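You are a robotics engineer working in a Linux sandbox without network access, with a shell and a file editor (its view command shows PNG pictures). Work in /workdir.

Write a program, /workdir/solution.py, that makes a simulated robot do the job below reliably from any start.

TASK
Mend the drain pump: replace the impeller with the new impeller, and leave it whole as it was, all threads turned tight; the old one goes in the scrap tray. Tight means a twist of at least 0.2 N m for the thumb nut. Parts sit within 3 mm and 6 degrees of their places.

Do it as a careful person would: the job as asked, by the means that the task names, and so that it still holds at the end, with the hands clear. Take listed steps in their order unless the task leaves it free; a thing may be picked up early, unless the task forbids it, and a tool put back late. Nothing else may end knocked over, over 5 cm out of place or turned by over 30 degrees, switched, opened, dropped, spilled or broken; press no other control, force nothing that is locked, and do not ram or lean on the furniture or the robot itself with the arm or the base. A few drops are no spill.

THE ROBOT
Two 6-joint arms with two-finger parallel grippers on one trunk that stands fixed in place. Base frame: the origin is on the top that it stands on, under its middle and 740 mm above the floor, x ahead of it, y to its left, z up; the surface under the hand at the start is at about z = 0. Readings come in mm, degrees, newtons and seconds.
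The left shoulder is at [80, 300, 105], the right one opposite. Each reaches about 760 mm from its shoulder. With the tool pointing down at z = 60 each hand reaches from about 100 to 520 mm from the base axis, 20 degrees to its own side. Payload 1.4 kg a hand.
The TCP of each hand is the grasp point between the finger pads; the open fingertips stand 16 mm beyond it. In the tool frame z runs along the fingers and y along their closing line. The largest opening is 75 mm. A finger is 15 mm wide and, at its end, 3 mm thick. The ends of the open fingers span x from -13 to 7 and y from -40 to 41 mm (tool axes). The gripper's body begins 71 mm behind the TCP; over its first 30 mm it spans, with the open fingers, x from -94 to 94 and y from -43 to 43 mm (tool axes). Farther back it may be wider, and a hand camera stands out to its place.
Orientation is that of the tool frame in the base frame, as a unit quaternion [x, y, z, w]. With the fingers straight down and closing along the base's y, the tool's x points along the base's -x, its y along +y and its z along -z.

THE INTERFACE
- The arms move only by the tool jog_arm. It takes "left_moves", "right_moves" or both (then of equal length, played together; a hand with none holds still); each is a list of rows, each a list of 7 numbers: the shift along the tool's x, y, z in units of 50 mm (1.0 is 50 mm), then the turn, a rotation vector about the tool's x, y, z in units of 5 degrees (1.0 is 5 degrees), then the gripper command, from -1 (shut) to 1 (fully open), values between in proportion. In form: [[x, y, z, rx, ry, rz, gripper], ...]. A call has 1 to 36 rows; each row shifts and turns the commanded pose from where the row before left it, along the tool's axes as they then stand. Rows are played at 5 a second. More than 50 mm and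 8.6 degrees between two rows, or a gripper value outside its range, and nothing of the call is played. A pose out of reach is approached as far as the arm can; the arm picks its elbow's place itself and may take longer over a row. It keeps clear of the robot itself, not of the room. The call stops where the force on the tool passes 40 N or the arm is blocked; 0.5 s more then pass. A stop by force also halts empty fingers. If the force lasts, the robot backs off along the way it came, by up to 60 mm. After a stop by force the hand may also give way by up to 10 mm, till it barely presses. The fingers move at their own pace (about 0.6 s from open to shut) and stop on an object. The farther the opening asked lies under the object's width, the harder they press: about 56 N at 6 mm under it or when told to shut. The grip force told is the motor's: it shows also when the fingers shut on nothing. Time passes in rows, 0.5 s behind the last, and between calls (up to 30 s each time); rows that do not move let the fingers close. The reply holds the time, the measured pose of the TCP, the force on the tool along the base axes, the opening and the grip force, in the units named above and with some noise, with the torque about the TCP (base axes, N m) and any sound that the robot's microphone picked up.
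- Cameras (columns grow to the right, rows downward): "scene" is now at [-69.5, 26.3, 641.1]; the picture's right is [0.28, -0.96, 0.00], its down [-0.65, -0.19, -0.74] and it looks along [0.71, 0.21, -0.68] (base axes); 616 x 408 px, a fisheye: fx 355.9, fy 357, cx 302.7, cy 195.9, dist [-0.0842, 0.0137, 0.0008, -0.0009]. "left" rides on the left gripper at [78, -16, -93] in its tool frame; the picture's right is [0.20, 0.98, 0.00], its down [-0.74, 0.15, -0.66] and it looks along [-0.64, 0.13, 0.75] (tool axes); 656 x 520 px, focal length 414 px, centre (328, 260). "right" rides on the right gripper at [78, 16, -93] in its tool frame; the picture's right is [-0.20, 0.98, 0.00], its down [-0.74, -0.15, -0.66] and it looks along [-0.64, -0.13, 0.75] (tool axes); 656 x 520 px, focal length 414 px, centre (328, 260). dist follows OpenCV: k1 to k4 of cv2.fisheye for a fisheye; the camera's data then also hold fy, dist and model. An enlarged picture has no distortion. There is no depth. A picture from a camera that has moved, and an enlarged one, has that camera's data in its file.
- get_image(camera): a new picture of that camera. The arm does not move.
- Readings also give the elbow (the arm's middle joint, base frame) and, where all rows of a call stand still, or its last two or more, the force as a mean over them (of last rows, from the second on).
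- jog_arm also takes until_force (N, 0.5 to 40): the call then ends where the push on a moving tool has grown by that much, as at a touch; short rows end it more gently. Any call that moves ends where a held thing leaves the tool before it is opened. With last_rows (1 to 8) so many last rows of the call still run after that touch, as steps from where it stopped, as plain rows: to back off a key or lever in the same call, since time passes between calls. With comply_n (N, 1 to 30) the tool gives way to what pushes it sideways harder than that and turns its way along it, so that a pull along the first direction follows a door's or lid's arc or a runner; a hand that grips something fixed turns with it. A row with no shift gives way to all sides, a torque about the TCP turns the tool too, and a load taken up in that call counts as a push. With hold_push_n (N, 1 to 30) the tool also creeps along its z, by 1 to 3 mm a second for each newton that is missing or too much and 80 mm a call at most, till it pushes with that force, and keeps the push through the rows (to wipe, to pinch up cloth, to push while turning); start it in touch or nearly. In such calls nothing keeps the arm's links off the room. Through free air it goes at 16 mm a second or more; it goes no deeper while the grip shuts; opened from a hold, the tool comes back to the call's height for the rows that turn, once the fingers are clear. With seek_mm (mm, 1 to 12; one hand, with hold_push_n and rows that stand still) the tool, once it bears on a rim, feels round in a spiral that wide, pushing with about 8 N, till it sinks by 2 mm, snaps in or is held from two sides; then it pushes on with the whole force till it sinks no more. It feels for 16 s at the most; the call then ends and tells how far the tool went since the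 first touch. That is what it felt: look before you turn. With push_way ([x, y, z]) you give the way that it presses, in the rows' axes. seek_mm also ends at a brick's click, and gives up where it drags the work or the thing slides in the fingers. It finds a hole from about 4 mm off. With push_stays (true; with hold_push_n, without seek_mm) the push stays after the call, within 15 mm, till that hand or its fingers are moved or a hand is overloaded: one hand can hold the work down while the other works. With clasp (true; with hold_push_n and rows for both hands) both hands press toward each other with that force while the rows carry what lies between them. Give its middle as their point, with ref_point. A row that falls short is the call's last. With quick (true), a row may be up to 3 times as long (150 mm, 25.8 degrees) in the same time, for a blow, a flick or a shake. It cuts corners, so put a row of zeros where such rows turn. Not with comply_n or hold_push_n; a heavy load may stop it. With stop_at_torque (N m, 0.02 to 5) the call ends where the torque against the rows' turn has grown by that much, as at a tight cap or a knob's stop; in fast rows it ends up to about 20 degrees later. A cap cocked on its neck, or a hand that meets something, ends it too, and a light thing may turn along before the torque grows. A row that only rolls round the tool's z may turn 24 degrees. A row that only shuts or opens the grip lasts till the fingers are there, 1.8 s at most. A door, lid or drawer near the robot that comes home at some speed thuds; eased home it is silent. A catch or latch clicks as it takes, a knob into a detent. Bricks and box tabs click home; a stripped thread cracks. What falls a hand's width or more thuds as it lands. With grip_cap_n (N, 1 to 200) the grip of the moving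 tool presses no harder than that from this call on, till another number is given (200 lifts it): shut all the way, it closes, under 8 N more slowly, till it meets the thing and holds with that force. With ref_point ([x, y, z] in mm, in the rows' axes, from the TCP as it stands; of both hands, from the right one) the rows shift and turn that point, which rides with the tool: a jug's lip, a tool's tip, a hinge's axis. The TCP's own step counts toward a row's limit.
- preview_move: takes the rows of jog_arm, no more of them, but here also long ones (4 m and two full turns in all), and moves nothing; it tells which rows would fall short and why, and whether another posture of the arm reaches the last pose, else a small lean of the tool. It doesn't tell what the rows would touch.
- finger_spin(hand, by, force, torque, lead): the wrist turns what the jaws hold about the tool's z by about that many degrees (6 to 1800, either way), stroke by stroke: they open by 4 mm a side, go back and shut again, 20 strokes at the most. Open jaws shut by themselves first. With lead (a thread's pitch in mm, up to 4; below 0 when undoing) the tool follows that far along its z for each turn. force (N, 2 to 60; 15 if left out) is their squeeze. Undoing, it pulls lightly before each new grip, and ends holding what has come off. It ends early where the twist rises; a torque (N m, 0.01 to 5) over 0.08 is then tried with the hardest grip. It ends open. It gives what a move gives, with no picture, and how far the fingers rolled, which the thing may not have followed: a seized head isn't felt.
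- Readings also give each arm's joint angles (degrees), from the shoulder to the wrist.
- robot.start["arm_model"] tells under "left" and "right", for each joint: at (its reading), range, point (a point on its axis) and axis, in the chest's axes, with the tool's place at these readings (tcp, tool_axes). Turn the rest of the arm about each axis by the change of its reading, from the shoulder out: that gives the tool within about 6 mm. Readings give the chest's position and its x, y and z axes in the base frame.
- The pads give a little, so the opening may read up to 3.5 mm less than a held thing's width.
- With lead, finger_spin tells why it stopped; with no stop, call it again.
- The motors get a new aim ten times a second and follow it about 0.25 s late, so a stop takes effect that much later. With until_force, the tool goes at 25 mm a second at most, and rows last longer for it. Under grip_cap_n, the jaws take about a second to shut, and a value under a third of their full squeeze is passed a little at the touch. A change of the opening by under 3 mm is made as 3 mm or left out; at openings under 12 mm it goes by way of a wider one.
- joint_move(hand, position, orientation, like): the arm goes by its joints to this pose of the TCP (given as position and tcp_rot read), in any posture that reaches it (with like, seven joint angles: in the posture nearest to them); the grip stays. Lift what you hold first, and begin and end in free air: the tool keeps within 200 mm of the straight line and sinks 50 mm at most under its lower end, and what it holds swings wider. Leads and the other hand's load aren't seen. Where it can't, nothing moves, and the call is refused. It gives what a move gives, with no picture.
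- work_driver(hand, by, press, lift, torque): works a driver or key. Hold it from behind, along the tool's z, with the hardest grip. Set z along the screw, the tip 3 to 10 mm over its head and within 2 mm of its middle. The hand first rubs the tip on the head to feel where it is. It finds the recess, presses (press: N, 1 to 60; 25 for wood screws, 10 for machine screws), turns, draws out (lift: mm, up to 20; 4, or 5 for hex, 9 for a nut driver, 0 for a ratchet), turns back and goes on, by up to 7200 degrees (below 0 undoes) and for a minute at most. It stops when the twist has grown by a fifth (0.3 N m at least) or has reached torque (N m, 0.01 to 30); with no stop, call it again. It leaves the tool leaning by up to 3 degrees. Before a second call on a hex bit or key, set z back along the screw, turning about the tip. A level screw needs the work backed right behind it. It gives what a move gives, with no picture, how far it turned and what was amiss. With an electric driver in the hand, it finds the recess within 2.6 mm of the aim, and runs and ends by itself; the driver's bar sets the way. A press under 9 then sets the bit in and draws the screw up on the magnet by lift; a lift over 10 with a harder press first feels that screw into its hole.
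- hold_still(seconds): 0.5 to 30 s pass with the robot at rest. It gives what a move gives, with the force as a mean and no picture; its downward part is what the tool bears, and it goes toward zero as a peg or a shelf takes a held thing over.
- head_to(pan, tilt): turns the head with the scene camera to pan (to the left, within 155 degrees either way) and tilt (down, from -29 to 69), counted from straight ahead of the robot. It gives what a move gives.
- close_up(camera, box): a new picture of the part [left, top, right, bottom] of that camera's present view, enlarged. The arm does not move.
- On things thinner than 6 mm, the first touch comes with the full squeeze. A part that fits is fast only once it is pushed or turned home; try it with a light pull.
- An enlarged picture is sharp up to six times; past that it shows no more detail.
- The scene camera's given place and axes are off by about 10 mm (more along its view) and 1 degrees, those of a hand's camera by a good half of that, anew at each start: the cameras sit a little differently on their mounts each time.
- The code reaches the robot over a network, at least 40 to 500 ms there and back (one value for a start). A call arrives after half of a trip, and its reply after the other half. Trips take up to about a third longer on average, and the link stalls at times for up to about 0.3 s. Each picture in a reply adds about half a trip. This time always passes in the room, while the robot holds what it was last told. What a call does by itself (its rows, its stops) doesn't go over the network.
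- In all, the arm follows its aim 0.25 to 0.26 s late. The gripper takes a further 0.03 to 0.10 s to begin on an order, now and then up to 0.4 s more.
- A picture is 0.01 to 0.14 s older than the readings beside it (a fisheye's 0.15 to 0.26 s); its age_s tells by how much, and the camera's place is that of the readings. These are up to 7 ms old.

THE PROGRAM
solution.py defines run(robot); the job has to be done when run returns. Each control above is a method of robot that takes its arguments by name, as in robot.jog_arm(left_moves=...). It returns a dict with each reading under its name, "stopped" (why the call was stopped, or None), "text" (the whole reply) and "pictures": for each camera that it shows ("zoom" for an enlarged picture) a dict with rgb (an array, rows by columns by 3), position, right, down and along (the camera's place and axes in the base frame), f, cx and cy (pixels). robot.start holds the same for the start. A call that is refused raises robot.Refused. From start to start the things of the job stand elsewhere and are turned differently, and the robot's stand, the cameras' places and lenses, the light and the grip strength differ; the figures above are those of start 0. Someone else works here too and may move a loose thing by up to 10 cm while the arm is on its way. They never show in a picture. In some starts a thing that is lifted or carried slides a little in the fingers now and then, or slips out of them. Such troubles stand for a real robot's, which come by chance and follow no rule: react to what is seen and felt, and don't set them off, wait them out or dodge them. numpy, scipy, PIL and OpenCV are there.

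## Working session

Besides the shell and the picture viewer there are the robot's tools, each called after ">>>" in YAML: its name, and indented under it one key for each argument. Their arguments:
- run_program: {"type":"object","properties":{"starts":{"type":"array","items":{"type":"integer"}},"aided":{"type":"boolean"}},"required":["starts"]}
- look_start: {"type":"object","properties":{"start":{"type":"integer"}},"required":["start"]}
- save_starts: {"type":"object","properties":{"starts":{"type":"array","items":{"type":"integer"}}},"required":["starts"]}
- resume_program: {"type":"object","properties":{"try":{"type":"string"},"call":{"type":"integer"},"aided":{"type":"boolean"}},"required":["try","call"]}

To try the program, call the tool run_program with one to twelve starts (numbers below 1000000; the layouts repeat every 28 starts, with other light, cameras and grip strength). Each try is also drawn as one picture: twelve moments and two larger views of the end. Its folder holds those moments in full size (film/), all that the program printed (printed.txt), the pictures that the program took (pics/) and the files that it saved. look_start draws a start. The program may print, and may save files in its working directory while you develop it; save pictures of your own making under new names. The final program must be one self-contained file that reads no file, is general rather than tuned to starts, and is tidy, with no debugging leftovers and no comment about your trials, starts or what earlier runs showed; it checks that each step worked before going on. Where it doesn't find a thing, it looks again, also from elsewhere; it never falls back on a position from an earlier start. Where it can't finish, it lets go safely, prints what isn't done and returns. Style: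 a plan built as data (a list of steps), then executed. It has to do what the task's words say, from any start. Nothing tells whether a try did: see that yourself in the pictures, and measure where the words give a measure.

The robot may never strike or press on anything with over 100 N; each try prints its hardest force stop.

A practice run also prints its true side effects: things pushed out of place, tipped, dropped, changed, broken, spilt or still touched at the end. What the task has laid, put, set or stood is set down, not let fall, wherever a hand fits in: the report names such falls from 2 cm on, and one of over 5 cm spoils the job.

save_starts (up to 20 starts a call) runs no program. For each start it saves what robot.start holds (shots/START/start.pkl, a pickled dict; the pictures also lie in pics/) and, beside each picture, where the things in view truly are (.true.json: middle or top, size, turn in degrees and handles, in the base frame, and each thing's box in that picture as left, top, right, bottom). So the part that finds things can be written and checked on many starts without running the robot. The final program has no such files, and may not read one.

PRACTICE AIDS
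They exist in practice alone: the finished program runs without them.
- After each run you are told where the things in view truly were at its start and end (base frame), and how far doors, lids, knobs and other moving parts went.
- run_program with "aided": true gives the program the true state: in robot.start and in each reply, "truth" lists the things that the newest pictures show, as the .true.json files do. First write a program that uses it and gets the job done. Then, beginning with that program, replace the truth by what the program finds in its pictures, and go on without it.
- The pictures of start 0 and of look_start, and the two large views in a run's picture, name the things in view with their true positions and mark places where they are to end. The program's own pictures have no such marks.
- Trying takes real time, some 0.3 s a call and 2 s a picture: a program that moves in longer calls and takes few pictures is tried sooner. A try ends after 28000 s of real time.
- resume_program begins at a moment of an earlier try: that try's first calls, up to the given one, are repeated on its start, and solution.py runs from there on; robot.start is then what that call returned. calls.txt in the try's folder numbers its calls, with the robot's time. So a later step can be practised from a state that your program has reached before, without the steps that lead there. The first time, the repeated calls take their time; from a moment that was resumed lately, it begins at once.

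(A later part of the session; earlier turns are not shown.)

```bash
cd /workdir && cat src/50_things.py src/60_bench.py
```

```text
# ------------------------------------------------------------------- things

# The height of the fingertips over a thing's foot, its width there, the opening to come with,
# the tool's headings from which it can be held, and how far the arm may strain to pull it off.
Grasp = namedtuple('Grasp', 'tips width opening turns pull')
ALL_ROUND = range(0, 360, 10)

# Where a part belongs on the pump, how far over that place it meets its stud or shaft,
# how far over it it stays when let go, and whether it has to be pressed home.
Seat = namedtuple('Seat', 'pose meets stays pressed')

# The patch of colour that gives a thing away.
Cue = namedtuple('Cue', 'rgb height radius alone', defaults=[1.6])


class Thing:
    """A thing that stands on the table, sits on the pump or is held by an arm."""

    def __init__(self, name, shape, cue, period=360, grasp=None, seat=None):
        self.name, self.shape, self.cue, self.period, self.grasp, self.seat = name, shape, cue, period, grasp, seat
        self.box = bounds([solid for solid in shape if bounds([solid])[2, 1] > 10])
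        self.radius = abs(bounds(shape)[:2]).max()
        self.on = self.at = self.last_seen = None
        self.not_at = []

    def put(self, at, on=None):
        self.at, self.on = at, on

    def lose(self):
        self.last_seen = self.pose
        self.put(None)

    @property
    def pose(self):
        return self.on.pose @ self.at if self.on else self.at

    @property
    def rise(self):
        """How high a part on the pump sits over its seat."""
        return self.at[2, 3] - self.seat.pose[2, 3]

    def tool(self, yaw, tilt):
        """The tool's pose for holding the thing, in the thing's frame."""
        T = pointing_down((0, 0, 0), yaw, tilt)
        pad, tip = act(T, (-4, 0, 12)), act(T, [(5.4, 0, 18), (-7, 0, 18)])[:, 2].min()
        return shift(-pad[0], -pad[1], self.grasp.tips - tip) @ T

    def balls(self):
        """Points all over the thing's box, in the frame of what carries it."""
        grid = list(product(*(np.linspace(low, high, 3) for low, high in self.box)))
        return np.c_[act(self.at, grid), np.zeros(len(grid))]


def the_things():
    blue, white = (20, 45, 97), (140, 145, 145)
    nut = NUT, Cue((186, 165, 70), 12, 12), 10, Grasp(4.5, 25.4, 42, ALL_ROUND, 14)
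    body = Grasp(7, 55.5, OPEN, (0, 180), 40)
    hub = Grasp(13.5, 14.4, 32, ALL_ROUND, 60)
    shaft = Seat(shift(z=64), 15, 0, True)
    things = [
        Thing('pump', BASE, Cue(blue, 115, 28)),
        Thing('scrap tray', TRAY, Cue((100, 26, 28), 10, 45), 180),
        Thing('leaflet', LEAFLET, Cue(white, 100, 150, 0), 120),
        Thing('new impeller', impeller('white'), Cue(white, 10, 17), 60, hub, shaft),
        Thing('old impeller', impeller('brown'), Cue((95, 75, 50), 10, 17), 60, hub, shaft),
        Thing('volute', VOLUTE, Cue((115, 120, 125), 22, 28), 360, body, Seat(shift(z=65), 73, 0, False)),
        Thing('lint chamber', CHAMBER, Cue(blue, 22, 28), 360, body, Seat(shift(z=95), 43, 0, False)),
        Thing('first thumb nut', *nut, Seat(shift(-STUD, 0, 125), 13, 5.5, False)),
        Thing('second thumb nut', *nut, Seat(shift(STUD, 0, 125), 13, 5.5, False))]
    return {thing.name: thing for thing in things}


# -------------------------------------------------------------- looking round

def log_colour(rgb):
    """Brightness, red over green and blue over green."""
    return np.log(np.add(rgb, 12.)) @ [[1 / 3, 1, 0], [1 / 3, -1, -1], [1 / 3, 0, 1]]


class View:
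    """A whole picture of any camera, in which to look for things on the table."""

    def __init__(self, robot, name, pose=None):
        self.robot, self.name = robot, name
        self.data = robot.get_image(camera=name)['pictures'][name]
        self.camera = Picture(self.data).camera if pose is None else pose
        self.size = np.array(self.data['rgb'].shape[1::-1])

    def pixels(self, points):
        data, p = self.data, act(inv(self.camera), points)
        off = norm(p[..., :2], -1) + 1e-9
        angle = np.minimum(np.arctan2(off, p[..., 2]), 1.3)
        far = angle * np.polyval([*data['dist'][::-1], 1], angle ** 2) if 'dist' in data else np.tan(angle)
        return p[..., :2] * (far / off)[..., None] * [data['f'], data.get('fy', data['f'])] + [data['cx'], data['cy']]

    def spots(self, cue, known):
        """The places, likeliest first, where a colour stands out; known solids count for little."""
        covered = np.zeros(self.size[::-1], np.uint8)
        for solid in known:
            hull = cv2.convexHull(self.pixels(outline(solid, self.camera[:3, 3], 20)[0]).astype(np.int32))
            cv2.fillConvexPoly(covered, hull, 1)
        wanted = log_colour(cue.rgb)
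        tolerance = np.array([.7, *[.13 + .3 * norm(wanted[1:])] * 2])
        like = np.exp(-np.square((log_colour(self.data['rgb']) - wanted) / tolerance).sum(2))
        like *= 1 - .85 * cv2.dilate(covered, np.ones((13, 13)))
        step = max(cue.radius / 5, 3)
        x, y = np.meshgrid(np.arange(-350, 600, step), np.arange(-600, 600, step))
        points = np.dstack([x, y, np.full_like(x, cue.height)])
        like = cv2.remap(like.astype(np.float32), self.pixels(points).astype(np.float32) - .5, None, cv2.INTER_LINEAR)
        patch, around = (cv2.GaussianBlur(like, (0, 0), size * cue.radius / step, borderType=cv2.BORDER_CONSTANT)
                         for size in (.6, 1.8))
        merit = patch - cue.alone * around
        peaks = (merit == cv2.dilate(merit, np.ones((7, 7)))) & (merit > .015)
        return points[peaks][np.argsort(-merit[peaks])]

    def close_up(self, point, radius):
        half = min(radius / norm(point - self.camera[:3, 3]) * self.data['f'], self.size.min() / 2)
        middle = self.pixels(point).clip(half, self.size - half)
        box = [int(value) for value in (*(middle - half), *(middle + half))]
        return self.robot.close_up(camera=self.name, box=box)['pictures']['zoom']

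    def examine(self, thing, shape, spot, known):
        """The score and the place of a shape that stands on the table near a spot."""
        data, eye = self.close_up(spot, thing.radius + 40 + thing.cue.radius), self.camera[:3, 3]
        if thing.shape is LEAFLET:
            data = dict(data, rgb=cv2.morphologyEx(data['rgb'], cv2.MORPH_CLOSE, np.ones((5, 5))))
        others, away = [(known, inv(self.camera))], spot - eye
        place = standing(spot, np.degrees(np.arctan2(away[1], away[0])) - 90)
        rough = Picture(data, min(1, 70 * norm(away) / thing.radius / data['f']))
        for picture, reach, scales, turns in (
                (rough, 40 + thing.cue.radius, (1,), np.arange(-thing.period / 2, thing.period / 2, 10)),
                (Picture(data), 8 + thing.radius / 8, (.975, 1, 1.025), np.arange(0, thing.period / 2 + 1, 90))):
            fit = picture.fit(lambda T: picture.edges(shape, T, others), inv(self.camera) @ place,
                              spread(25, 25, 15, 2, 2, 10), reach * picture.f / norm(away), scales, turns)
            T = self.camera @ fit.pose
            place = standing(eye + (T[:3, 3] - eye) * eye[2] / (eye[2] - T[2, 3]), heading(T))
        return fit.score * (fit.count > 40), place


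# ------------------------------------------------- the bench, and ways over it

OVER_TABLE, OVER_PUMP = 55, STUD_TOP + 12
TILTS = -25, -15, -5, 5, 10, 15, 20, 25
TOO_NEAR, WELL_CLEAR = 4, 20


def cramp(room):
    """What it costs to work with so many mm of room."""
    return np.exp(-max(room, TOO_NEAR) / 8) + (room < TOO_NEAR) * (10 + min(TOO_NEAR - room, 50) / 10)


class Bench:
    """What is known of the arms and the things, and the planning that goes by it."""

    def __init__(self, robot):
        self.robot, self.things = robot, the_things()
        self.arms = [Arm(robot, side) for side in SIDE]
        self.pump, self.head_error = self.things['pump'], np.zeros(3)
        self.table_end = max(arm.pose[0, 3] for arm in self.arms)
        for part in self.things.values():
            if part.seat and part.name != 'new impeller':
                part.put(part.seat.pose, self.pump)

    def other(self, arm):
        return self.arms[arm is self.arms[0]]

    def carried(self, carrier):
        return [thing for thing in self.things.values() if thing.on is carrier]

    def whole(self, thing, without=None):
        """A thing's shape with the parts that sit on it."""
        return sum((moved(part.shape, part.at) for part in self.carried(thing) if part is not without), thing.shape)

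    def solids(self, without=None):
        return [solid for thing in self.carried(None) if thing.at is not None and thing is not without
                for solid in moved(self.whole(thing, without), thing.at)]

    def clearance(self, arm, opening, solids, floor, other_q, load=()):
        """A function of an arm's readings: how far it is from the robot and from the solids that top a floor."""
        hand = np.vstack([hand_balls(arm.side, round(opening)), *(thing.balls() for thing in load)])
        robot = Obstacles(STAND + arm_solids(self.other(arm).side, other_q))
        room = Obstacles([rod('table', 2000, -200, -100), *(s for s in solids if bounds([s])[2, 1] > floor)])

        def clear(q):
            balls, joints = arm_balls(arm.side, q, hand)
            own = Obstacles([strut(*joints[:2], 47)]).gaps(balls[:len(hand)])
            true_balls = arm_balls(arm.side, q + arm.offsets, hand)[0]
            return min(own.min() + TOO_NEAR, robot.gaps(balls).min() + TOO_NEAR, room.gaps(true_balls).min())
        return clear

    def way_clearance(self, arm, other_q):
        solids = [rod('table', 2000, -100, 35), *self.solids()]
        if self.pump.at is not None:
            solids += moved([block('studs', both(STUD + 8), both(28), (0, STUD_TOP))], self.pump.at)
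        return self.clearance(arm, max(arm.opening, arm.width), solids, 34, other_q, self.carried(arm))

    def resting(self, arm):
        """Readings that put an arm out of the way."""
        clear = self.way_clearance(arm, self.other(arm).q)
        swings = SIDE[arm.side] * np.array([30, 45, 15, 60, 0])
        options = [inverse(arm.side, pointing_down(arm_root(arm.side) + rz(a) @ [190, 0, 45], a, 10)) for a in swings]
        return max(options, key=lambda q: min(clear(q), 1.5 * WELL_CLEAR))

    def over_pump(self, place):
        return (abs(act(inv(self.pump.at), place[:3, 3])[:2]) < [75, 50]).all()

    def lift(self, place):
        """How far a thing has to rise from a place before it can travel."""
        return (OVER_PUMP if self.over_pump(place) else OVER_TABLE) - place[2, 3]

    def room_at(self, arm, thing, place, heights=None):
        """A function of the tool's pose on a thing: the room for coming down to it at this place."""
        clear = self.clearance(arm, thing.grasp.opening, self.solids(thing), place[2, 3] + thing.grasp.tips + 1,
                               self.resting(self.other(arm)))

        def room(tool):
            path = [arm.joints(shift(z=z) @ place @ tool) for z in heights or np.linspace(0, self.lift(place), 3)]
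            free = 4 * (min(map(joint_room, path)) - 2.5)
            return free if free < 0 else min(free, *map(clear, path))
        return room

    def choose_grasp(self, thing, goal, spins):
        """The arm and the tool's pose that best take a thing and, if it can be done, also bring it to its goal."""
        options = []
        for arm in self.arms:
            here, there = self.room_at(arm, thing, thing.pose), spins and self.room_at(arm, thing, goal)
            far = sum(norm((T[:3, 3] - arm_root(arm.side))[:2]) ** 2 for T in (thing.pose, goal)) / 1e6
            for tilt in TILTS:
                arriving = lru_cache(None)(lambda yaw: cramp(there(thing.tool(yaw, tilt))))
                for yaw in thing.grasp.turns:
                    tool = thing.tool(yaw, tilt)
                    room = here(tool)
                    if room > TOO_NEAR / 2:
                        cost = 2 * cramp(room) + min((arriving((yaw + spin) % 360) for spin in spins), default=0)
                        roll = arm.joints(thing.pose @ tool)[5]
                        options.append((cost + far + ((tilt - 12) / 45) ** 2 + (roll / 400) ** 2, arm, tool))
        if not options:
            raise Trouble(f'no hand can get at the {thing.name}')
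        return min(options, key=lambda option: option[0])[1:]

    def choose_spin(self, thing, goal, spins):
        """The room for bringing a held thing to its goal, and the goal's best turn for that."""
        room, arm = self.room_at(thing.on, thing, goal), thing.on
        options = [(room(frame(rz(spin)) @ inv(thing.at)), goal @ frame(rz(spin))) for spin in spins]
        return min(options, key=lambda o: cramp(o[0]) + (arm.joints(o[1] @ inv(thing.at))[5] / 400) ** 2)

    def choose_spot(self, thing, near):
        """A free place on the table for a held thing, not far from a point."""
        arm, root = thing.on, arm_root(thing.on.side)
        spots = np.array(list(product(np.arange(110, self.table_end - 25, 20), range(-390, 391, 20), [8], [thing.radius])))
        free = Obstacles(self.solids(thing) + STAND).gaps(spots)
        reach = norm(spots[:, :2] - root[:2], 1)
        costs = 6 * np.maximum(60 - free, 0) + norm(spots[:, :2] - near[:2], 1) + 3 * np.maximum(abs(reach - 280) - 80, 0)
        options = []
        for i in np.argsort(costs)[:150:3]:
            room, place = self.choose_spin(thing, standing(spots[i]), range(0, 360, 30))
            options.append((costs[i] / 200 + cramp(room), place))
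            if room > WELL_CLEAR:
                break
        return min(options, key=lambda option: option[0])[1]

    def choose_strokes(self, nut):
        """The arm, its tilt and the widest range of headings in which it can turn a nut on its stud."""
        options = []
        for arm, tilt in product(self.arms, (5, 10, 15)):
            seat = self.pump.at @ nut.seat.pose
            room, way = self.room_at(arm, nut, seat, [2]), act(inv(seat), arm_root(arm.side))
            yaws = np.degrees(np.arctan2(-way[1], -way[0])) + np.arange(-105, 106, 7.5)
            good = np.array([room(nut.tool(yaw, tilt)) > 8 for yaw in yaws])
            run = max(np.split(yaws, np.flatnonzero(np.diff(good)) + 1)[int(not good[0])::2], key=len, default=[0])
            options.append((run[-1] - run[0] - 2 * abs(tilt - 10) - norm(way[:2]) / 5, arm, tilt, run[0], run[-1]))
        _, arm, tilt, first, last = max(options, key=lambda option: option[0])
        if last - first < 45:
            raise Trouble(f'no hand can turn the {nut.name}')
        return arm, tilt, first, last

    def choose_lookout(self, arm, point):
        """Readings at which an arm's camera looks at a point from a safe distance, or None."""
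        clear = self.way_clearance(arm, self.resting(self.other(arm)))
        poses = [pointing_down([*point[:2], z] - rz(yaw) @ [far, 0, 0], yaw, tilt)
                 for yaw in range(0, 360, 15) for far, tilt in ((150, 10), (210, 10), (210, 25)) for z in (140, 170)]
        options = [q for q in map(arm.joints, poses) if joint_room(q) > 4 and abs(q[0]) < 100]
        best = max(options, key=lambda q: min(clear(q), 50) - abs(q - arm.q).max() / 10, default=None)
        return best if best is not None and clear(best) > WELL_CLEAR else None

    def route(self, arm, goal):
        """Readings through which an arm gets to a goal, well clear of everything once it is away from both ends."""
        clear, start = self.way_clearance(arm, self.other(arm).q), arm.q
        ends = [(q, clear(q) - 2) for q in (start, goal)]

        def free(a, b):
            steps = joint_steps(a, b, 2)
            return all(clear(q) >= min(WELL_CLEAR, *(room + abs(q - end).max() / 2 for end, room in ends))
                       for q in steps[::5] + steps)

        def length(vias):
            return sum(norm((b - a) * [2, 2, 2, 1, 1, .5]) for a, b in zip([start, *vias], [*vias, goal]))

        if free(start, goal):
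            return [goal]
        chance = np.random.default_rng(0)
        vias = [start + (goal - start) * chance.choice([0, .5, 1]) + chance.normal(0, size, 6) * [1, 1, 1, 1, .2, 1]
                for size in np.linspace(4, 30, 200)]
        vias = sorted((q for q in vias if joint_room(q) > 3 and clear(q) > WELL_CLEAR), key=lambda q: length([q]))
        firsts, lasts = [], []
        for q in vias:
            leaves, arrives = free(start, q), free(q, goal)
            if leaves and arrives:
                return [q, goal]
            firsts += [q] * leaves
            lasts += [q] * arrives
        for a, b in sorted(product(firsts, lasts), key=length)[:300]:
            if free(a, b):
                return [a, b, goal]
        raise Trouble(f'the {arm.side} arm has no clear way')
```

```bash
cd /workdir && cat src/70_scout.py src/80_plan.py
```

```text
# --------------------------------------------------------- moving and seeing

HEAD_VIEWS = (0, 60), (55, 55), (-55, 55), (0, 38), (125, 64), (-125, 64)
SEEN, FOUND, SURELY_FOUND = .5, .6, .75
HOME, NEARLY_HOME = 2.5, 3.8


class Scout(Bench):
    """Moves the arms over the bench, and keeps track of the things on it."""

    def swing(self, arm, goal):
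        for q in self.route(arm, goal):
            arm.swing(q)

    def rest(self, arm):
        goal = self.resting(arm)
        if abs(goal - arm.q).max() > 5:
            self.swing(arm, goal)

    def travel(self, arm, aim):
        """Bring a tool to the pose that aim() gives, with a last look before it gets over the pump."""
        self.rest(self.other(arm))
        *vias, goal = self.route(arm, arm.joints(aim()))
        for q in vias:
            arm.swing(q)
        far = norm((aim() - arm.pose)[:3, 3])
        if far > 90 and self.over_pump(aim()):
            arm.swing(goal + (arm.q - goal) * 60 / far)
            self.gauge(arm, 50)
        arm.swing(arm.joints(aim()))

    def hover(self, arm, thing, tool):
        """Bring open fingers over a thing."""
        arm.opening = thing.grasp.opening
        self.travel(arm, lambda: shift(z=self.lift(thing.pose)) @ thing.pose @ tool)

    def head_views(self):
        for pan, tilt in HEAD_VIEWS:
            self.robot.head_to(pan=pan, tilt=tilt)
            view = View(self.robot, 'scene')
            view.camera = shift(*self.head_error) @ view.camera
            yield view

    def hand_views(self, points):
        for point in points:
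            for arm in sorted(self.arms, key=lambda arm: norm(arm_root(arm.side) - point)):
                q = self.choose_lookout(arm, point)
                if q is not None:
                    self.rest(self.other(arm))
                    self.swing(arm, q)
                    yield View(self.robot, arm.side, arm.pose @ arm.eye)

    def all_views(self, near):
        if near is not None:
            yield from self.hand_views([near[:3, 3]])
        for arm in self.arms:
            self.rest(arm)
        yield from self.head_views()
        yield from self.hand_views([act(self.pump.at, (x, y, 0)) for x, y in ((0, 100), (0, -100), (130, 0), (-130, 0))])
        yield from self.hand_views([np.array([x, y, 0]) for x, y in product((150, 350), (-400, -200, 200, 400))])

    def search(self, things, views):
        """Look for those of the things whose place isn't known, in one view after another."""
        while any(thing.at is None for thing in things) and (view := next(views, None)):
            robot = [solid for arm in self.arms if arm.side != view.name for solid in arm_solids(arm.side, arm.q)]
            for thing in things:
                if thing.at is None:
                    self.search_view(thing, view, self.solids() + robot)

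    def search_view(self, thing, view, known):
        best = FOUND
        for spot in view.spots(thing.cue, known)[:4]:
            score, place = view.examine(thing, self.whole(thing), spot, known)
            refuted = view.name == 'scene' and any(norm((place - T)[:3, 3]) < 15 for T in thing.not_at)
            if score > best and not refuted:
                best = score
                thing.put(place)
            if best > SURELY_FOUND:
                break

    def find(self, thing):
        """Make sure that a thing's place is known."""
        if thing.at is None and thing.last_seen is not None and self.over_pump(thing.last_seen):
            self.search_seat(thing)
        self.search([thing], self.all_views(thing.last_seen))
        if thing.at is None:
            raise Trouble(f'the {thing.name} is nowhere to be seen')

    def search_seat(self, part):
        """See whether a part that got away over the pump sits on it."""
        part.put(shift(z=part.seat.stays / 2) @ part.seat.pose, self.pump)
        there = False
        try:
            arm, tool = self.choose_grasp(part, part.pose, ())
            self.hover(arm, part, tool)
            there = self.check_seat(arm, part, 50)
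        finally:
            if not there:
                part.put(None)

    def others(self, picture, *shown):
        return [(thing.shape, inv(picture.camera) @ thing.pose)
                for thing in self.things.values() if thing.at is not None and thing not in shown]

    def see(self, arm, thing, wide=0, slack=0, without=None, picture=None):
        """Sight a thing that stands on the table, with its parts; it may be so many mm from its place."""
        picture = picture or arm.look()
        parts = [part for part in self.carried(thing) if part is not without]
        fit, thing.at = arm.sight(picture, self.whole(thing, without), thing.at, self.others(picture, thing, *parts),
                                  wide, spread(slack, slack, 0, 0, 0, slack / 3))
        return fit.score > SEEN

    def measure(self, picture, thing, cov, loose_cov, turns=(0,)):
        """The score and the pose of a thing in the frame of what carries it. It may have shifted by loose_cov."""
        others, expected = self.others(picture, thing), inv(picture.camera) @ thing.pose
        edges_at = partial(picture.edges, thing.shape, others=others)
        fit = picture.fit(edges_at, expected, cov)
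        if fit.score < SURELY_FOUND:
            shifted = picture.fit(edges_at, expected, loose_cov, 40, turns=turns)
            fit = shifted if shifted.score > fit.score + .1 else fit
        return fit.score, inv(thing.on.pose) @ picture.camera @ fit.pose

    def check_grip(self, thing, picture):
        """Measure how a held thing sits in the fingers, where it may have slid."""
        score, at = self.measure(picture, thing, spread(2, 2, 2, 1, 1, 1), spread(4, 4, 4, 6, 6, 3))
        if score < SEEN or not thing.on.holds(thing):
            raise Trouble(f'the {thing.name} is not in the fingers as it should be')
        thing.at = at

    def gauge(self, arm, wide=0):
        """Sight the pump, and measure what the arm holds in the same picture. Tells whether the pump was seen."""
        picture = arm.look()
        seen = self.see(arm, self.pump, wide, picture=picture)
        for thing in self.carried(arm):
            self.check_grip(thing, picture)
        return seen

    def check_seat(self, arm, part, wide=0):
        """Measure how a part sits on the pump. Tells whether it is there."""
        picture = arm.look()
        if not self.see(arm, self.pump, wide, without=part, picture=picture):
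            raise Trouble('the pump is not seen')
        score, at = self.measure(picture, part, spread(.8, .8, 2, .3, .3, 3), spread(1, 1, 6, 1, 1, 4), (-20, 0, 20))
        if score > SEEN:
            seat, rise = part.seat, at[2, 3] - part.seat.pose[2, 3]
            rise = max(rise, 0) if seat.stays or rise > HOME else 0
            part.at = shift(z=rise) @ seat.pose @ frame(rz(heading(at) if part.period < 360 else 0))
        return score > SEEN
# ------------------------------------------------------------------ the plan

PLAN = [
    (Mechanic.look_round, 'pump', 'scrap tray', 'leaflet', 'new impeller'),
    (Mechanic.get_bearings,),
    (Mechanic.find, 'scrap tray'),
    (Mechanic.find, 'new impeller'),
    (Mechanic.unscrew, 'first thumb nut'),
    (Mechanic.set_aside, 'first thumb nut'),
    (Mechanic.unscrew, 'second thumb nut'),
    (Mechanic.set_aside, 'second thumb nut'),
    (Mechanic.set_aside, 'lint chamber'),
    (Mechanic.set_aside, 'volute'),
    (Mechanic.scrap, 'old impeller', 'scrap tray'),
    (Mechanic.fit, 'new impeller'),
    (Mechanic.fit, 'volute'),
    (Mechanic.fit, 'lint chamber'),
    (Mechanic.run_down, 'first thumb nut'),
    (Mechanic.run_down, 'second thumb nut'),
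    (Mechanic.tighten, 'second thumb nut'),
    (Mechanic.tighten, 'first thumb nut'),
    (Mechanic.clear_hands,)]
TRIES = 5


def in_words(step):
    action, *names = step
    return f"{action.__name__.replace('_', ' ')} {', '.join(names)}".strip()


def attempt(mechanic, step):
    """Do a step, with fresh tries after trouble. Tells whether it worked."""
    action, *names = step
    for tries in range(TRIES):
        try:
            if tries:
                mechanic.recover()
            action(mechanic, *(mechanic.things[name] for name in names))
            return True
        except (Trouble, mechanic.robot.Refused) as trouble:
            print(f'{in_words(step)}: {trouble}')
    return False


def run(robot):
    mechanic = Mechanic(robot)
    for done, step in enumerate(PLAN):
        if not attempt(mechanic, step):
            attempt(mechanic, (Mechanic.recover,))
            attempt(mechanic, PLAN[-1])
            print('Not done:', '; '.join(map(in_words, PLAN[done:-1])))
            return
    print('The pump has its new impeller and is closed tight; the old one is in the scrap tray.')
```

```bash
cd /workdir && cat src/75_skills.py; cat dev/dbg.py dev/full.py
```

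```text
# ------------------------------------------------------------------ the work

TIGHT = .38  # N m; the task's measure, with a margin for what the motors can feel


class Strokes:
    """An arm's turns round a nut, between a first and a last heading; toward the last one undoes it."""

    def __init__(self, nut, arm, tilt, first, last):
        self.nut, self.arm, self.tilt, self.first, self.last = nut, arm, tilt, first, last
        self.most = int(10 * 360 / (last - first))

    def turn(self, to, rise=0, **options):
        """Turn the tool to a heading. Returns False if a torque stopped it."""
        arm, nut, middle = self.arm, self.nut, (self.first + self.last) / 2
        now = middle + wrap(heading(inv(nut.pose) @ arm.pose) - 180 - middle)
        yaws = np.linspace(now, to, int(abs(to - now) / 22) + 2)[1:]
        path = [arm.joints(shift(z=rise) @ nut.pose @ nut.tool(yaw, self.tilt)) for yaw in yaws]
        return arm.follow(path, quick=True, **options)

    def twists(self, start, end):
        """Tighten from one heading to another in small steps, and read the twist after each."""
        for yaw in np.arange(start - 7.5, end, -7.5):
            self.turn(yaw)
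            yield self.arm.moment[2]


class Mechanic(Scout):
    """The steps of the job. Each goes on from whatever state it finds, and raises Trouble if it didn't work."""

    def look_round(self, *things):
        self.search(things, self.head_views())
        if self.pump.at is None:
            for arm in self.arms:
                self.rest(arm)
            raise Trouble('the pump is nowhere to be seen')

    def get_bearings(self):
        """Measure each hand's camera and, by the pump, the errors of each arm and of the head."""
        for arm in self.arms:
            self.rest(arm)
        for arm in sorted(self.arms, key=lambda arm: norm(arm_root(arm.side) - self.pump.at[:3, 3])):
            if arm.eye is arm.mount:
                arm.find_eye()
            lookout, before = self.choose_lookout(arm, self.pump.at[:3, 3]), self.pump.at
            if lookout is not None:
                self.rest(self.other(arm))
                self.swing(arm, lookout)
                if arm.eye is arm.mount and not arm.find_eye():
                    raise Trouble(f'the {arm.side} camera does not show its fingers well')
                if not self.see(arm, self.pump, 110, 5 if self.head_error.any() else 25):
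                    raise Trouble('the pump is not where it seemed to be')
            error = (self.pump.at - before)[:3, 3]
            self.head_error += error
            for thing in self.carried(None):
                if thing.at is not None and thing is not self.pump:
                    thing.put(shift(*error) @ thing.at)

    def sight_again(self, arm, thing, wide=0, slack=0):
        """Sight a thing on the table or a part on the pump; if it's gone, forget its place."""
        if thing.on is self.pump:
            there = self.check_seat(arm, thing, wide)
        else:
            there = self.see(arm, thing, wide, slack)
        if not there:
            thing.not_at.append(thing.pose)
            thing.lose()
            raise Trouble(f'the {thing.name} is not where it was')

    def come_down(self, arm, thing, tool):
        """Bring open fingers round a thing, sighting it on the way."""
        self.hover(arm, thing, tool)
        self.sight_again(arm, thing, 60, 12)
        if self.room_at(arm, thing, thing.pose)(tool) < 0:
            raise Trouble(f'the {thing.name} has to be taken another way')
        above = thing.box[2, 1] - thing.grasp.tips + 6
        if self.lift(thing.pose) > above + 12:
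            arm.line(shift(z=above) @ thing.pose @ tool)
            self.sight_again(arm, thing, 25, 1)
        arm.line(thing.pose @ tool, 8)
        self.sight_again(arm, thing, 0, 1)
        arm.nudge(thing.pose @ tool, 1.2)

    def take(self, thing, goal=None, spins=()):
        """Get hold of a thing, if possible so that it can be brought to a goal."""
        self.find(thing)
        if thing.on not in self.arms:
            arm, tool = self.choose_grasp(thing, thing.pose if goal is None else goal, spins)
            self.come_down(arm, thing, tool)
            arm.grip(thing)
            tool = arm.pose
            if not arm.pull(thing.grasp.pull):
                raise Trouble(f'the {thing.name} does not come off')
            self.lift_off(arm, thing, tool)

    def lift_off(self, arm, thing, tool):
        """Lift a thing that was gripped with the tool at this pose, and has come free."""
        place = thing.pose
        thing.put(inv(tool) @ place, arm)
        arm.line(shift(z=self.lift(place)) @ tool, 8)
        self.check_grip(thing, arm.look())

    def carry(self, thing, place):
        """Bring a held thing over a place."""
        self.travel(thing.on, lambda: shift(z=self.lift(place)) @ place @ inv(thing.at))

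    def let_go(self, thing, place, on=None):
        arm = thing.on
        arm.relax()
        arm.fingers(thing.grasp.opening)
        thing.put(inv(on.pose) @ place if on else place, on)
        arm.line(shift(z=self.lift(place)) @ arm.pose, 12)

    def set_down(self, thing, place):
        """Stand a held thing on a place under it."""
        arm = thing.on
        if abs(arm.lower(place @ inv(thing.at))) > 12:
            raise Trouble(f'the {thing.name} does not come down as it should')
        self.let_go(thing, standing(thing.pose[:2, 3], heading(thing.pose), place[2, 3]))
        self.sight_again(arm, thing, 30, 3)

    def park(self, thing, near):
        place = self.choose_spot(thing, near[:3, 3])
        self.carry(thing, place)
        self.check_grip(thing, thing.on.look())
        self.set_down(thing, place)

    def fetch(self, thing, goal, spins):
        """Bring a thing over a goal, by way of the table if no one grasp will do. Returns the goal as it is turned."""
        for _ in range(3):
            self.take(thing, goal, spins)
            room, place = self.choose_spin(thing, goal, spins)
            if room > TOO_NEAR:
                self.carry(thing, place)
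                return place
            self.park(thing, goal)
        raise Trouble(f'no hand can bring the {thing.name} to its place')

    def set_aside(self, part):
        self.find(part)
        if part.on:
            self.take(part)
            self.park(part, self.pump.at)

    def scrap(self, part, tray):
        self.find(tray)
        self.find(part)
        if part.on or (abs(act(inv(tray.at), part.at[:3, 3])[:2]) > tray.box[:2, 1]).any():
            self.fetch(part, tray.at @ shift(z=TRAY_FLOOR), ALL_ROUND)
            self.sight_again(part.on, tray, 60, 12)
            self.check_grip(part, part.on.look())
            self.set_down(part, standing(tray.at[:2, 3], heading(part.pose), TRAY_FLOOR))

    def line_up(self, part, place):
        """Bring a held part to a place on the pump, the last bit straight down."""
        arm = part.on
        for height in 14, 5:
            if height == 5 or part.pose[2, 3] > place[2, 3] + height + 4:
                arm.line(shift(z=height) @ place @ inv(part.at), 8)
                self.gauge(arm)
        for _ in range(4):
            over = arm.raised(place @ inv(part.at), 5)
            if arm.miss(over)[1] < .7:
                break
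            arm.nudge(over, .45)
            self.gauge(arm)
        arm.line(arm.raised(arm.pose, place[2, 3] - part.pose[2, 3] - 3))

    def slip_on(self, part, seat):
        """Lower a held part over the studs or the shaft."""
        arm, meets, stays = part.on, part.seat.meets, part.seat.stays
        if not self.gauge(arm, 40):
            raise Trouble('the pump is not seen')
        error = np.zeros(3)
        for aside in (0, 0), (0, 0), (0, 0), (1.3, 0), (-1.3, 0), (0, 1.3), (0, -1.3):
            place = shift(*error) @ seat @ shift(*aside)
            if part.pose[2, 3] > seat[2, 3] + meets - 5:
                self.line_up(part, place @ shift(z=meets))
            arm.lower(place @ shift(z=stays) @ inv(part.at), beyond=8)
            self.gauge(arm)
            rise = part.pose[2, 3] - seat[2, 3]
            if rise - error[2] < stays + NEARLY_HOME:
                return
            if abs(rise - meets) < 5:
                # It stands on the rim, whose height is known: so far is the camera's distance off.
                ray = (part.pose - arm.pose @ arm.eye)[:3, 3]
                error = ray * (rise - meets) / ray[2] * [.7, .7, 1]
        raise Trouble(f'the {part.name} does not go on')

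    def press_home(self, part):
        arm, tool = part.on, part.on.pose
        for force in range(10, 53, 6):
            if 'snap' not in arm.heard:
                arm.press(tool, force)
        if 'snap' not in arm.heard:
            raise Trouble(f'the {part.name} does not snap home')

    def fit(self, part):
        """Put a part on the pump; a nut is left loose on its stud."""
        def is_on():
            return part.on is self.pump and part.rise < part.seat.stays + NEARLY_HOME

        self.find(part)
        if not is_on():
            seat = self.fetch(part, self.pump.at @ part.seat.pose, range(0, 360, part.period))
            arm, arm.heard = part.on, ''
            self.slip_on(part, seat)
            if part.seat.pressed:
                self.press_home(part)
            self.let_go(part, seat @ shift(z=part.seat.stays), self.pump)
            self.sight_again(arm, part)
            if not is_on():
                raise Trouble(f'the {part.name} sits too high')

    def reach_nut(self, nut):
        """Bring open fingers round a nut on its stud."""
        strokes = Strokes(nut, *self.choose_strokes(nut))
        room = self.room_at(strokes.arm, nut, nut.pose)
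        tools = [nut.tool(yaw, strokes.tilt) for yaw in np.linspace(strokes.first, strokes.last, 9)]
        self.come_down(strokes.arm, nut, max(tools, key=room))
        return strokes

    def regrip(self, strokes, yaw):
        """Open, turn back to a heading and measure the nut."""
        strokes.arm.opening = strokes.nut.grasp.opening
        strokes.turn(yaw, wait=3)
        self.sight_again(strokes.arm, strokes.nut)
        strokes.arm.nudge(strokes.nut.pose @ strokes.nut.tool(yaw, strokes.tilt), 2)
        strokes.arm.grip(strokes.nut)

    def leave_nut(self, strokes):
        strokes.nut.put(strokes.nut.seat.pose, self.pump)
        self.withdraw(strokes.arm)

    def unscrew(self, nut):
        self.find(nut)
        if nut.on is self.pump:
            strokes = self.reach_nut(nut)
            arm = strokes.arm
            for _ in range(strokes.most):
                self.regrip(strokes, strokes.first)
                strokes.turn(strokes.last, 1)
                tool = arm.pose
                if nut.rise > nut.seat.stays - 2.2 and arm.holds(nut) and arm.pull(9):
                    return self.lift_off(arm, nut, tool)
            raise Trouble(f'the {nut.name} does not come off')

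    def run_down(self, nut):
        self.fit(nut)
        strokes = self.reach_nut(nut)
        for _ in range(strokes.most):
            self.regrip(strokes, strokes.last)
            if not strokes.turn(strokes.first, -2, stop_at_torque=.35) and nut.rise < HOME:
                return self.leave_nut(strokes)
        raise Trouble(f'the {nut.name} does not run down its stud')

    def tighten(self, nut):
        strokes = self.reach_nut(nut)
        strokes.turn(strokes.last)
        idle = np.median(list(strokes.twists(strokes.last, strokes.last - 40)))
        for _ in range(4):
            self.regrip(strokes, strokes.last)
            felt = []
            for twist_felt in strokes.twists(strokes.last, strokes.first):
                felt.append(twist_felt - idle)
                if len(felt) > 2 and np.mean(felt[-3:]) > TIGHT and nut.rise < HOME:
                    return self.leave_nut(strokes)
        raise Trouble(f'the {nut.name} does not get tight')

    def withdraw(self, arm):
        """Let go of anything that isn't carried, and rise clear of the work."""
        load = self.carried(arm)
        if not load and arm.opening < arm.width - 2:
            arm.relax()
            arm.fingers(min(arm.width + 17, OPEN))
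        lowest = load[0].pose if load else arm.pose @ shift(z=22)
        rise = self.lift(lowest) if self.pump.at is not None else 0
        if rise > 3:
            arm.line(shift(z=rise) @ arm.pose, 10)

    def recover(self):
        """After trouble: note what was dropped, and get the hands clear."""
        for arm in self.arms:
            for thing in self.carried(arm):
                if not arm.holds(thing):
                    thing.lose()
            self.withdraw(arm)

    def clear_hands(self):
        for arm in self.arms:
            for thing in self.carried(arm):
                self.park(thing, thing.pose)
        for arm in self.arms:
            self.rest(arm)


# development only: logging, overlays
import pickle, sys, time, os
np.set_printoptions(precision=2,suppress=True,linewidth=200)
LOGF=open('log.txt','a') if os.path.basename(os.getcwd()).count('_start') else sys.stdout
def log(*a): print(*a,file=LOGF,flush=True)
def overlay(pic,edges_at,fit,scale=1):
    im=cv2.resize((255*(pic.rgb/255.)**.8).astype('uint8'),None,fx=scale,fy=scale,interpolation=cv2.INTER_CUBIC)
    e=edges_at(fit.pose)
    if len(e.points):
        g,w=pic.match(e,2); ok=(norm(g-e.pixels,1)<1)&(w>0)
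        for p,o in zip(e.pixels,ok): cv2.circle(im,tuple(int(x) for x in ((p+.5)*scale-.5)*16),12,(0,255,0) if o else (255,0,255),-1,cv2.LINE_AA,4)
    return im
class Rec:
    n=0; truth=None
    def __init__(s,robot):
        s.r=robot; s.start=robot.start; s.Refused=robot.Refused; s.calls=[]; s.last=robot.start; s.truth=robot.start.get('truth')
    def __getattr__(s,name):
        def f(**k):
            try: r=getattr(s.r,name)(**k)
            except s.Refused as e:
                log('REFUSED',name,e); raise
            Rec.n+=1
            e={a:b for a,b in r.items() if a!='pictures'}
            if r.get('truth'): s.truth=r['truth']
            with open('calls.pkl','ab') as F: pickle.dump((Rec.n,name,k,e),F)
            h=k.get('hand') or ('left' if 'left_moves' in k else 'right' if 'right_moves' in k else None)
            opts={a:b for a,b in k.items() if not a.endswith('moves') and a not in('hand','position','orientation')}
            if h and h+'_position' in r:
                extra=[l for l in r['text'].split('\n') if not l.startswith(('t:','left_','right_','chest','head pan')) and 'joints allow' not in l]
                log(f"#{Rec.n} t{r['t']} {name[:6]} {h[0]} n{len(k.get(h+'_moves',[]))}",r[h+'_position'],'F',r[h+'_force'],r[h+'_moment'],'w',r[h+'_width'],r[h+'_grip_force'],opts or '',*extra)
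                s.last=r
            else: log(f'#{Rec.n}',name,opts)
            for p in r.get('pictures',{}).values(): p['n']=Rec.n
            return r
        return f
_init=Picture.__init__
def _i(s,d,*a): _init(s,d,*a); s.n=d.get('n',0); s.k=0; s.data=d
Picture.__init__=_i
_fit=Picture.fit
def _f(s,edges_at,expected,cov,*a,**k):
    t=time.time(); f=_fit(s,edges_at,expected,cov,*a,**k); s.k+=1
    log(f'   fit {s.n}.{s.k} {sys._getframe(1).f_code.co_name} score {f.score:.2f} n {f.count} moved',untwist(inv(expected)@f.pose),'sd',np.sqrt(np.diag(f.cov)),f'{time.time()-t:.1f}s')
    if LOGF is not sys.stdout: cv2.imwrite(f'fit{s.n:04d}_{s.k}.jpg',overlay(s,edges_at,f)[...,::-1],[1,92])
    return f
Picture.fit=_f
def true(robot,name): return [t for t in robot.truth if t['name']==name]
def tell(robot,*names):
    log('   TRUTH',[(t['name'],t['centre'],t['yaw'],t['tilt']) for t in robot.truth if 'centre' in t and any(n in t['name'] for n in names)])
def keep(name,**k): pickle.dump(k,open(name+'.pkl','wb'))
def keep_view(name,arm,pic,**k): keep(name,data=pic.data,camera=pic.camera,hidden=pic.hidden,eye=arm.eye,pose=arm.pose,width=arm.width,**k)
def save_arm(name,*arms,**k): keep(name,arms=[{a:b for a,b in x.__dict__.items() if a!='robot'} for x in arms],n=Rec.n,**k); log('SAVED',name,'at call',Rec.n)
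def load_arm(path,robot):
    d=pickle.load(open(path,'rb')); out=[]
    for a in d['arms']: x=Arm.__new__(Arm); x.__dict__.update(a); x.robot=robot; out.append(x)
    Rec.n=d['n']; return out,d
def pumpshape(n):
    parts=[BASE,moved(VOLUTE,shift(z=65)),moved(CHAMBER,shift(z=95)),moved(NUT,shift(STUD,0,125)),moved(NUT,shift(-STUD,0,125))]
    return sum(parts[:n],[])

# development harness
_attempt,_run=attempt,run
def state(m): return dict(arms=[{a:b for a,b in x.__dict__.items() if a!='robot'} for x in m.arms],things={n:dict(at=t.at,on=None if t.on is None else getattr(t.on,'side',None) or t.on.name,last_seen=t.last_seen,not_at=t.not_at) for n,t in m.things.items()},head_error=m.head_error,table_end=m.table_end,n=Rec.n)
def restore(robot,path):
    d=pickle.load(open(path,'rb')); m=Mechanic.__new__(Mechanic); m.robot=robot; m.things=the_things(); m.pump=m.things['pump']; m.head_error=d['head_error']; m.table_end=d['table_end']; m.arms=[]
    for a in d['arms']: x=Arm.__new__(Arm); x.play=np.zeros(6); x.__dict__.update(a); x.robot=robot; m.arms.append(x)
    for n,t in d['things'].items():
        m.things[n].__dict__.update(t); m.things[n].on={None:None,'left':m.arms[0],'right':m.arms[1],**m.things}[t['on']]
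    Rec.n=d['n']; return m
_print=print
def print(*a,**k):
    _print(*a,**k)
    if not k: _print('!!',*a,file=LOGF,flush=True)
def attempt(m,step):
    i=PLAN.index(step) if step in PLAN else 99; keep(f'step{i}',**state(m)); log(f'==== STEP {i} {in_words(step)} at call {Rec.n} t{m.robot.last["t"]} wall {time.time()-T0:.0f}')
    ok=_attempt(m,step)
    log('   BELIEF',[(n[:9],t.pose[:3,3].round(1).tolist(),round(heading(t.pose))) for n,t in m.things.items() if t.at is not None]); log('   offsets',[a.offsets for a in m.arms])
    if m.robot.truth: tell(m.robot,'')
    return ok
def traced(cls,*names):
    for name in names:
        def wrapit(f,name):
            def g(s,*a,**k):
                log('  >',name,*[getattr(x,'name',None) or getattr(x,'side','') for x in a]); r=f(s,*a,**k)
                if name in('gauge','check_grip') :
                    for t in s.things.values():
                        if t.on in s.arms and t.seat is not None and name=='gauge': log('    miss',untwist(inv(s.pump.at@t.seat.pose)@t.pose))
                elif name=='check_seat': log('  < seat',r,round(a[1].rise,2),[(t['centre'],t['yaw']) for t in s.robot.truth or [] if t['name'][-3:]==a[1].name[-3:] and t['centre'][2]>50])
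                elif isinstance(r,(float,bool,tuple)): log('  <',name,[getattr(x,'side',x) if not isinstance(x,np.ndarray) else (x[:3,3].round(0),round(heading(x))) for x in r] if isinstance(r,tuple) else r)
                return r
            g.__name__=name; return g
        setattr(cls,name,wrapit(getattr(cls,name),name))
traced(Mechanic,'come_down','lift_off','carry','let_go','set_down','line_up','slip_on','press_home','withdraw','recover','gauge','check_seat','choose_grasp','choose_spin','choose_strokes','search_view')
_follow=Arm.follow
def _fo(s,path,*a,**k):
    q0=s.q.copy(); r=_follow(s,path,*a,**k)
    with open('follow.pkl','ab') as F: pickle.dump(dict(n=Rec.n,side=s.side,q0=q0,path=path,q=s.q,cmd=inverse(s.side,s.command),opening=s.opening,width=s.width,opts=k,who=sys._getframe(1).f_code.co_name),F)
    return r
Arm.follow=_fo
_sight=Arm.sight
def _si(s,picture,shape,place,*a,**k):
    o=s.offsets.copy(); fit,p=_sight(s,picture,shape,place,*a,**k)
    with open('sight.pkl','ab') as F: pickle.dump(dict(n=Rec.n,side=s.side,q=s.q,before=o,offsets=s.offsets,fit=tuple(fit),place=p,eye=s.eye,solids=len(shape),width=s.width,opening=s.opening),F)
    return fit,p
Arm.sight=_si
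T0=time.time()
RESUME=None; UNTIL=99
def run(robot):
    r=Rec(robot)
    if RESUME is None and UNTIL==99: return _run(r)
    m=restore(r,RESUME) if RESUME else Mechanic(r); k=int(RESUME.split('step')[-1][:-4]) if RESUME else 0
    for step in PLAN[k:UNTIL]:
        if not attempt(m,step): print('GAVE UP'); return
    keep(f'step{UNTIL}',**state(m)); log('END at call',Rec.n)
```

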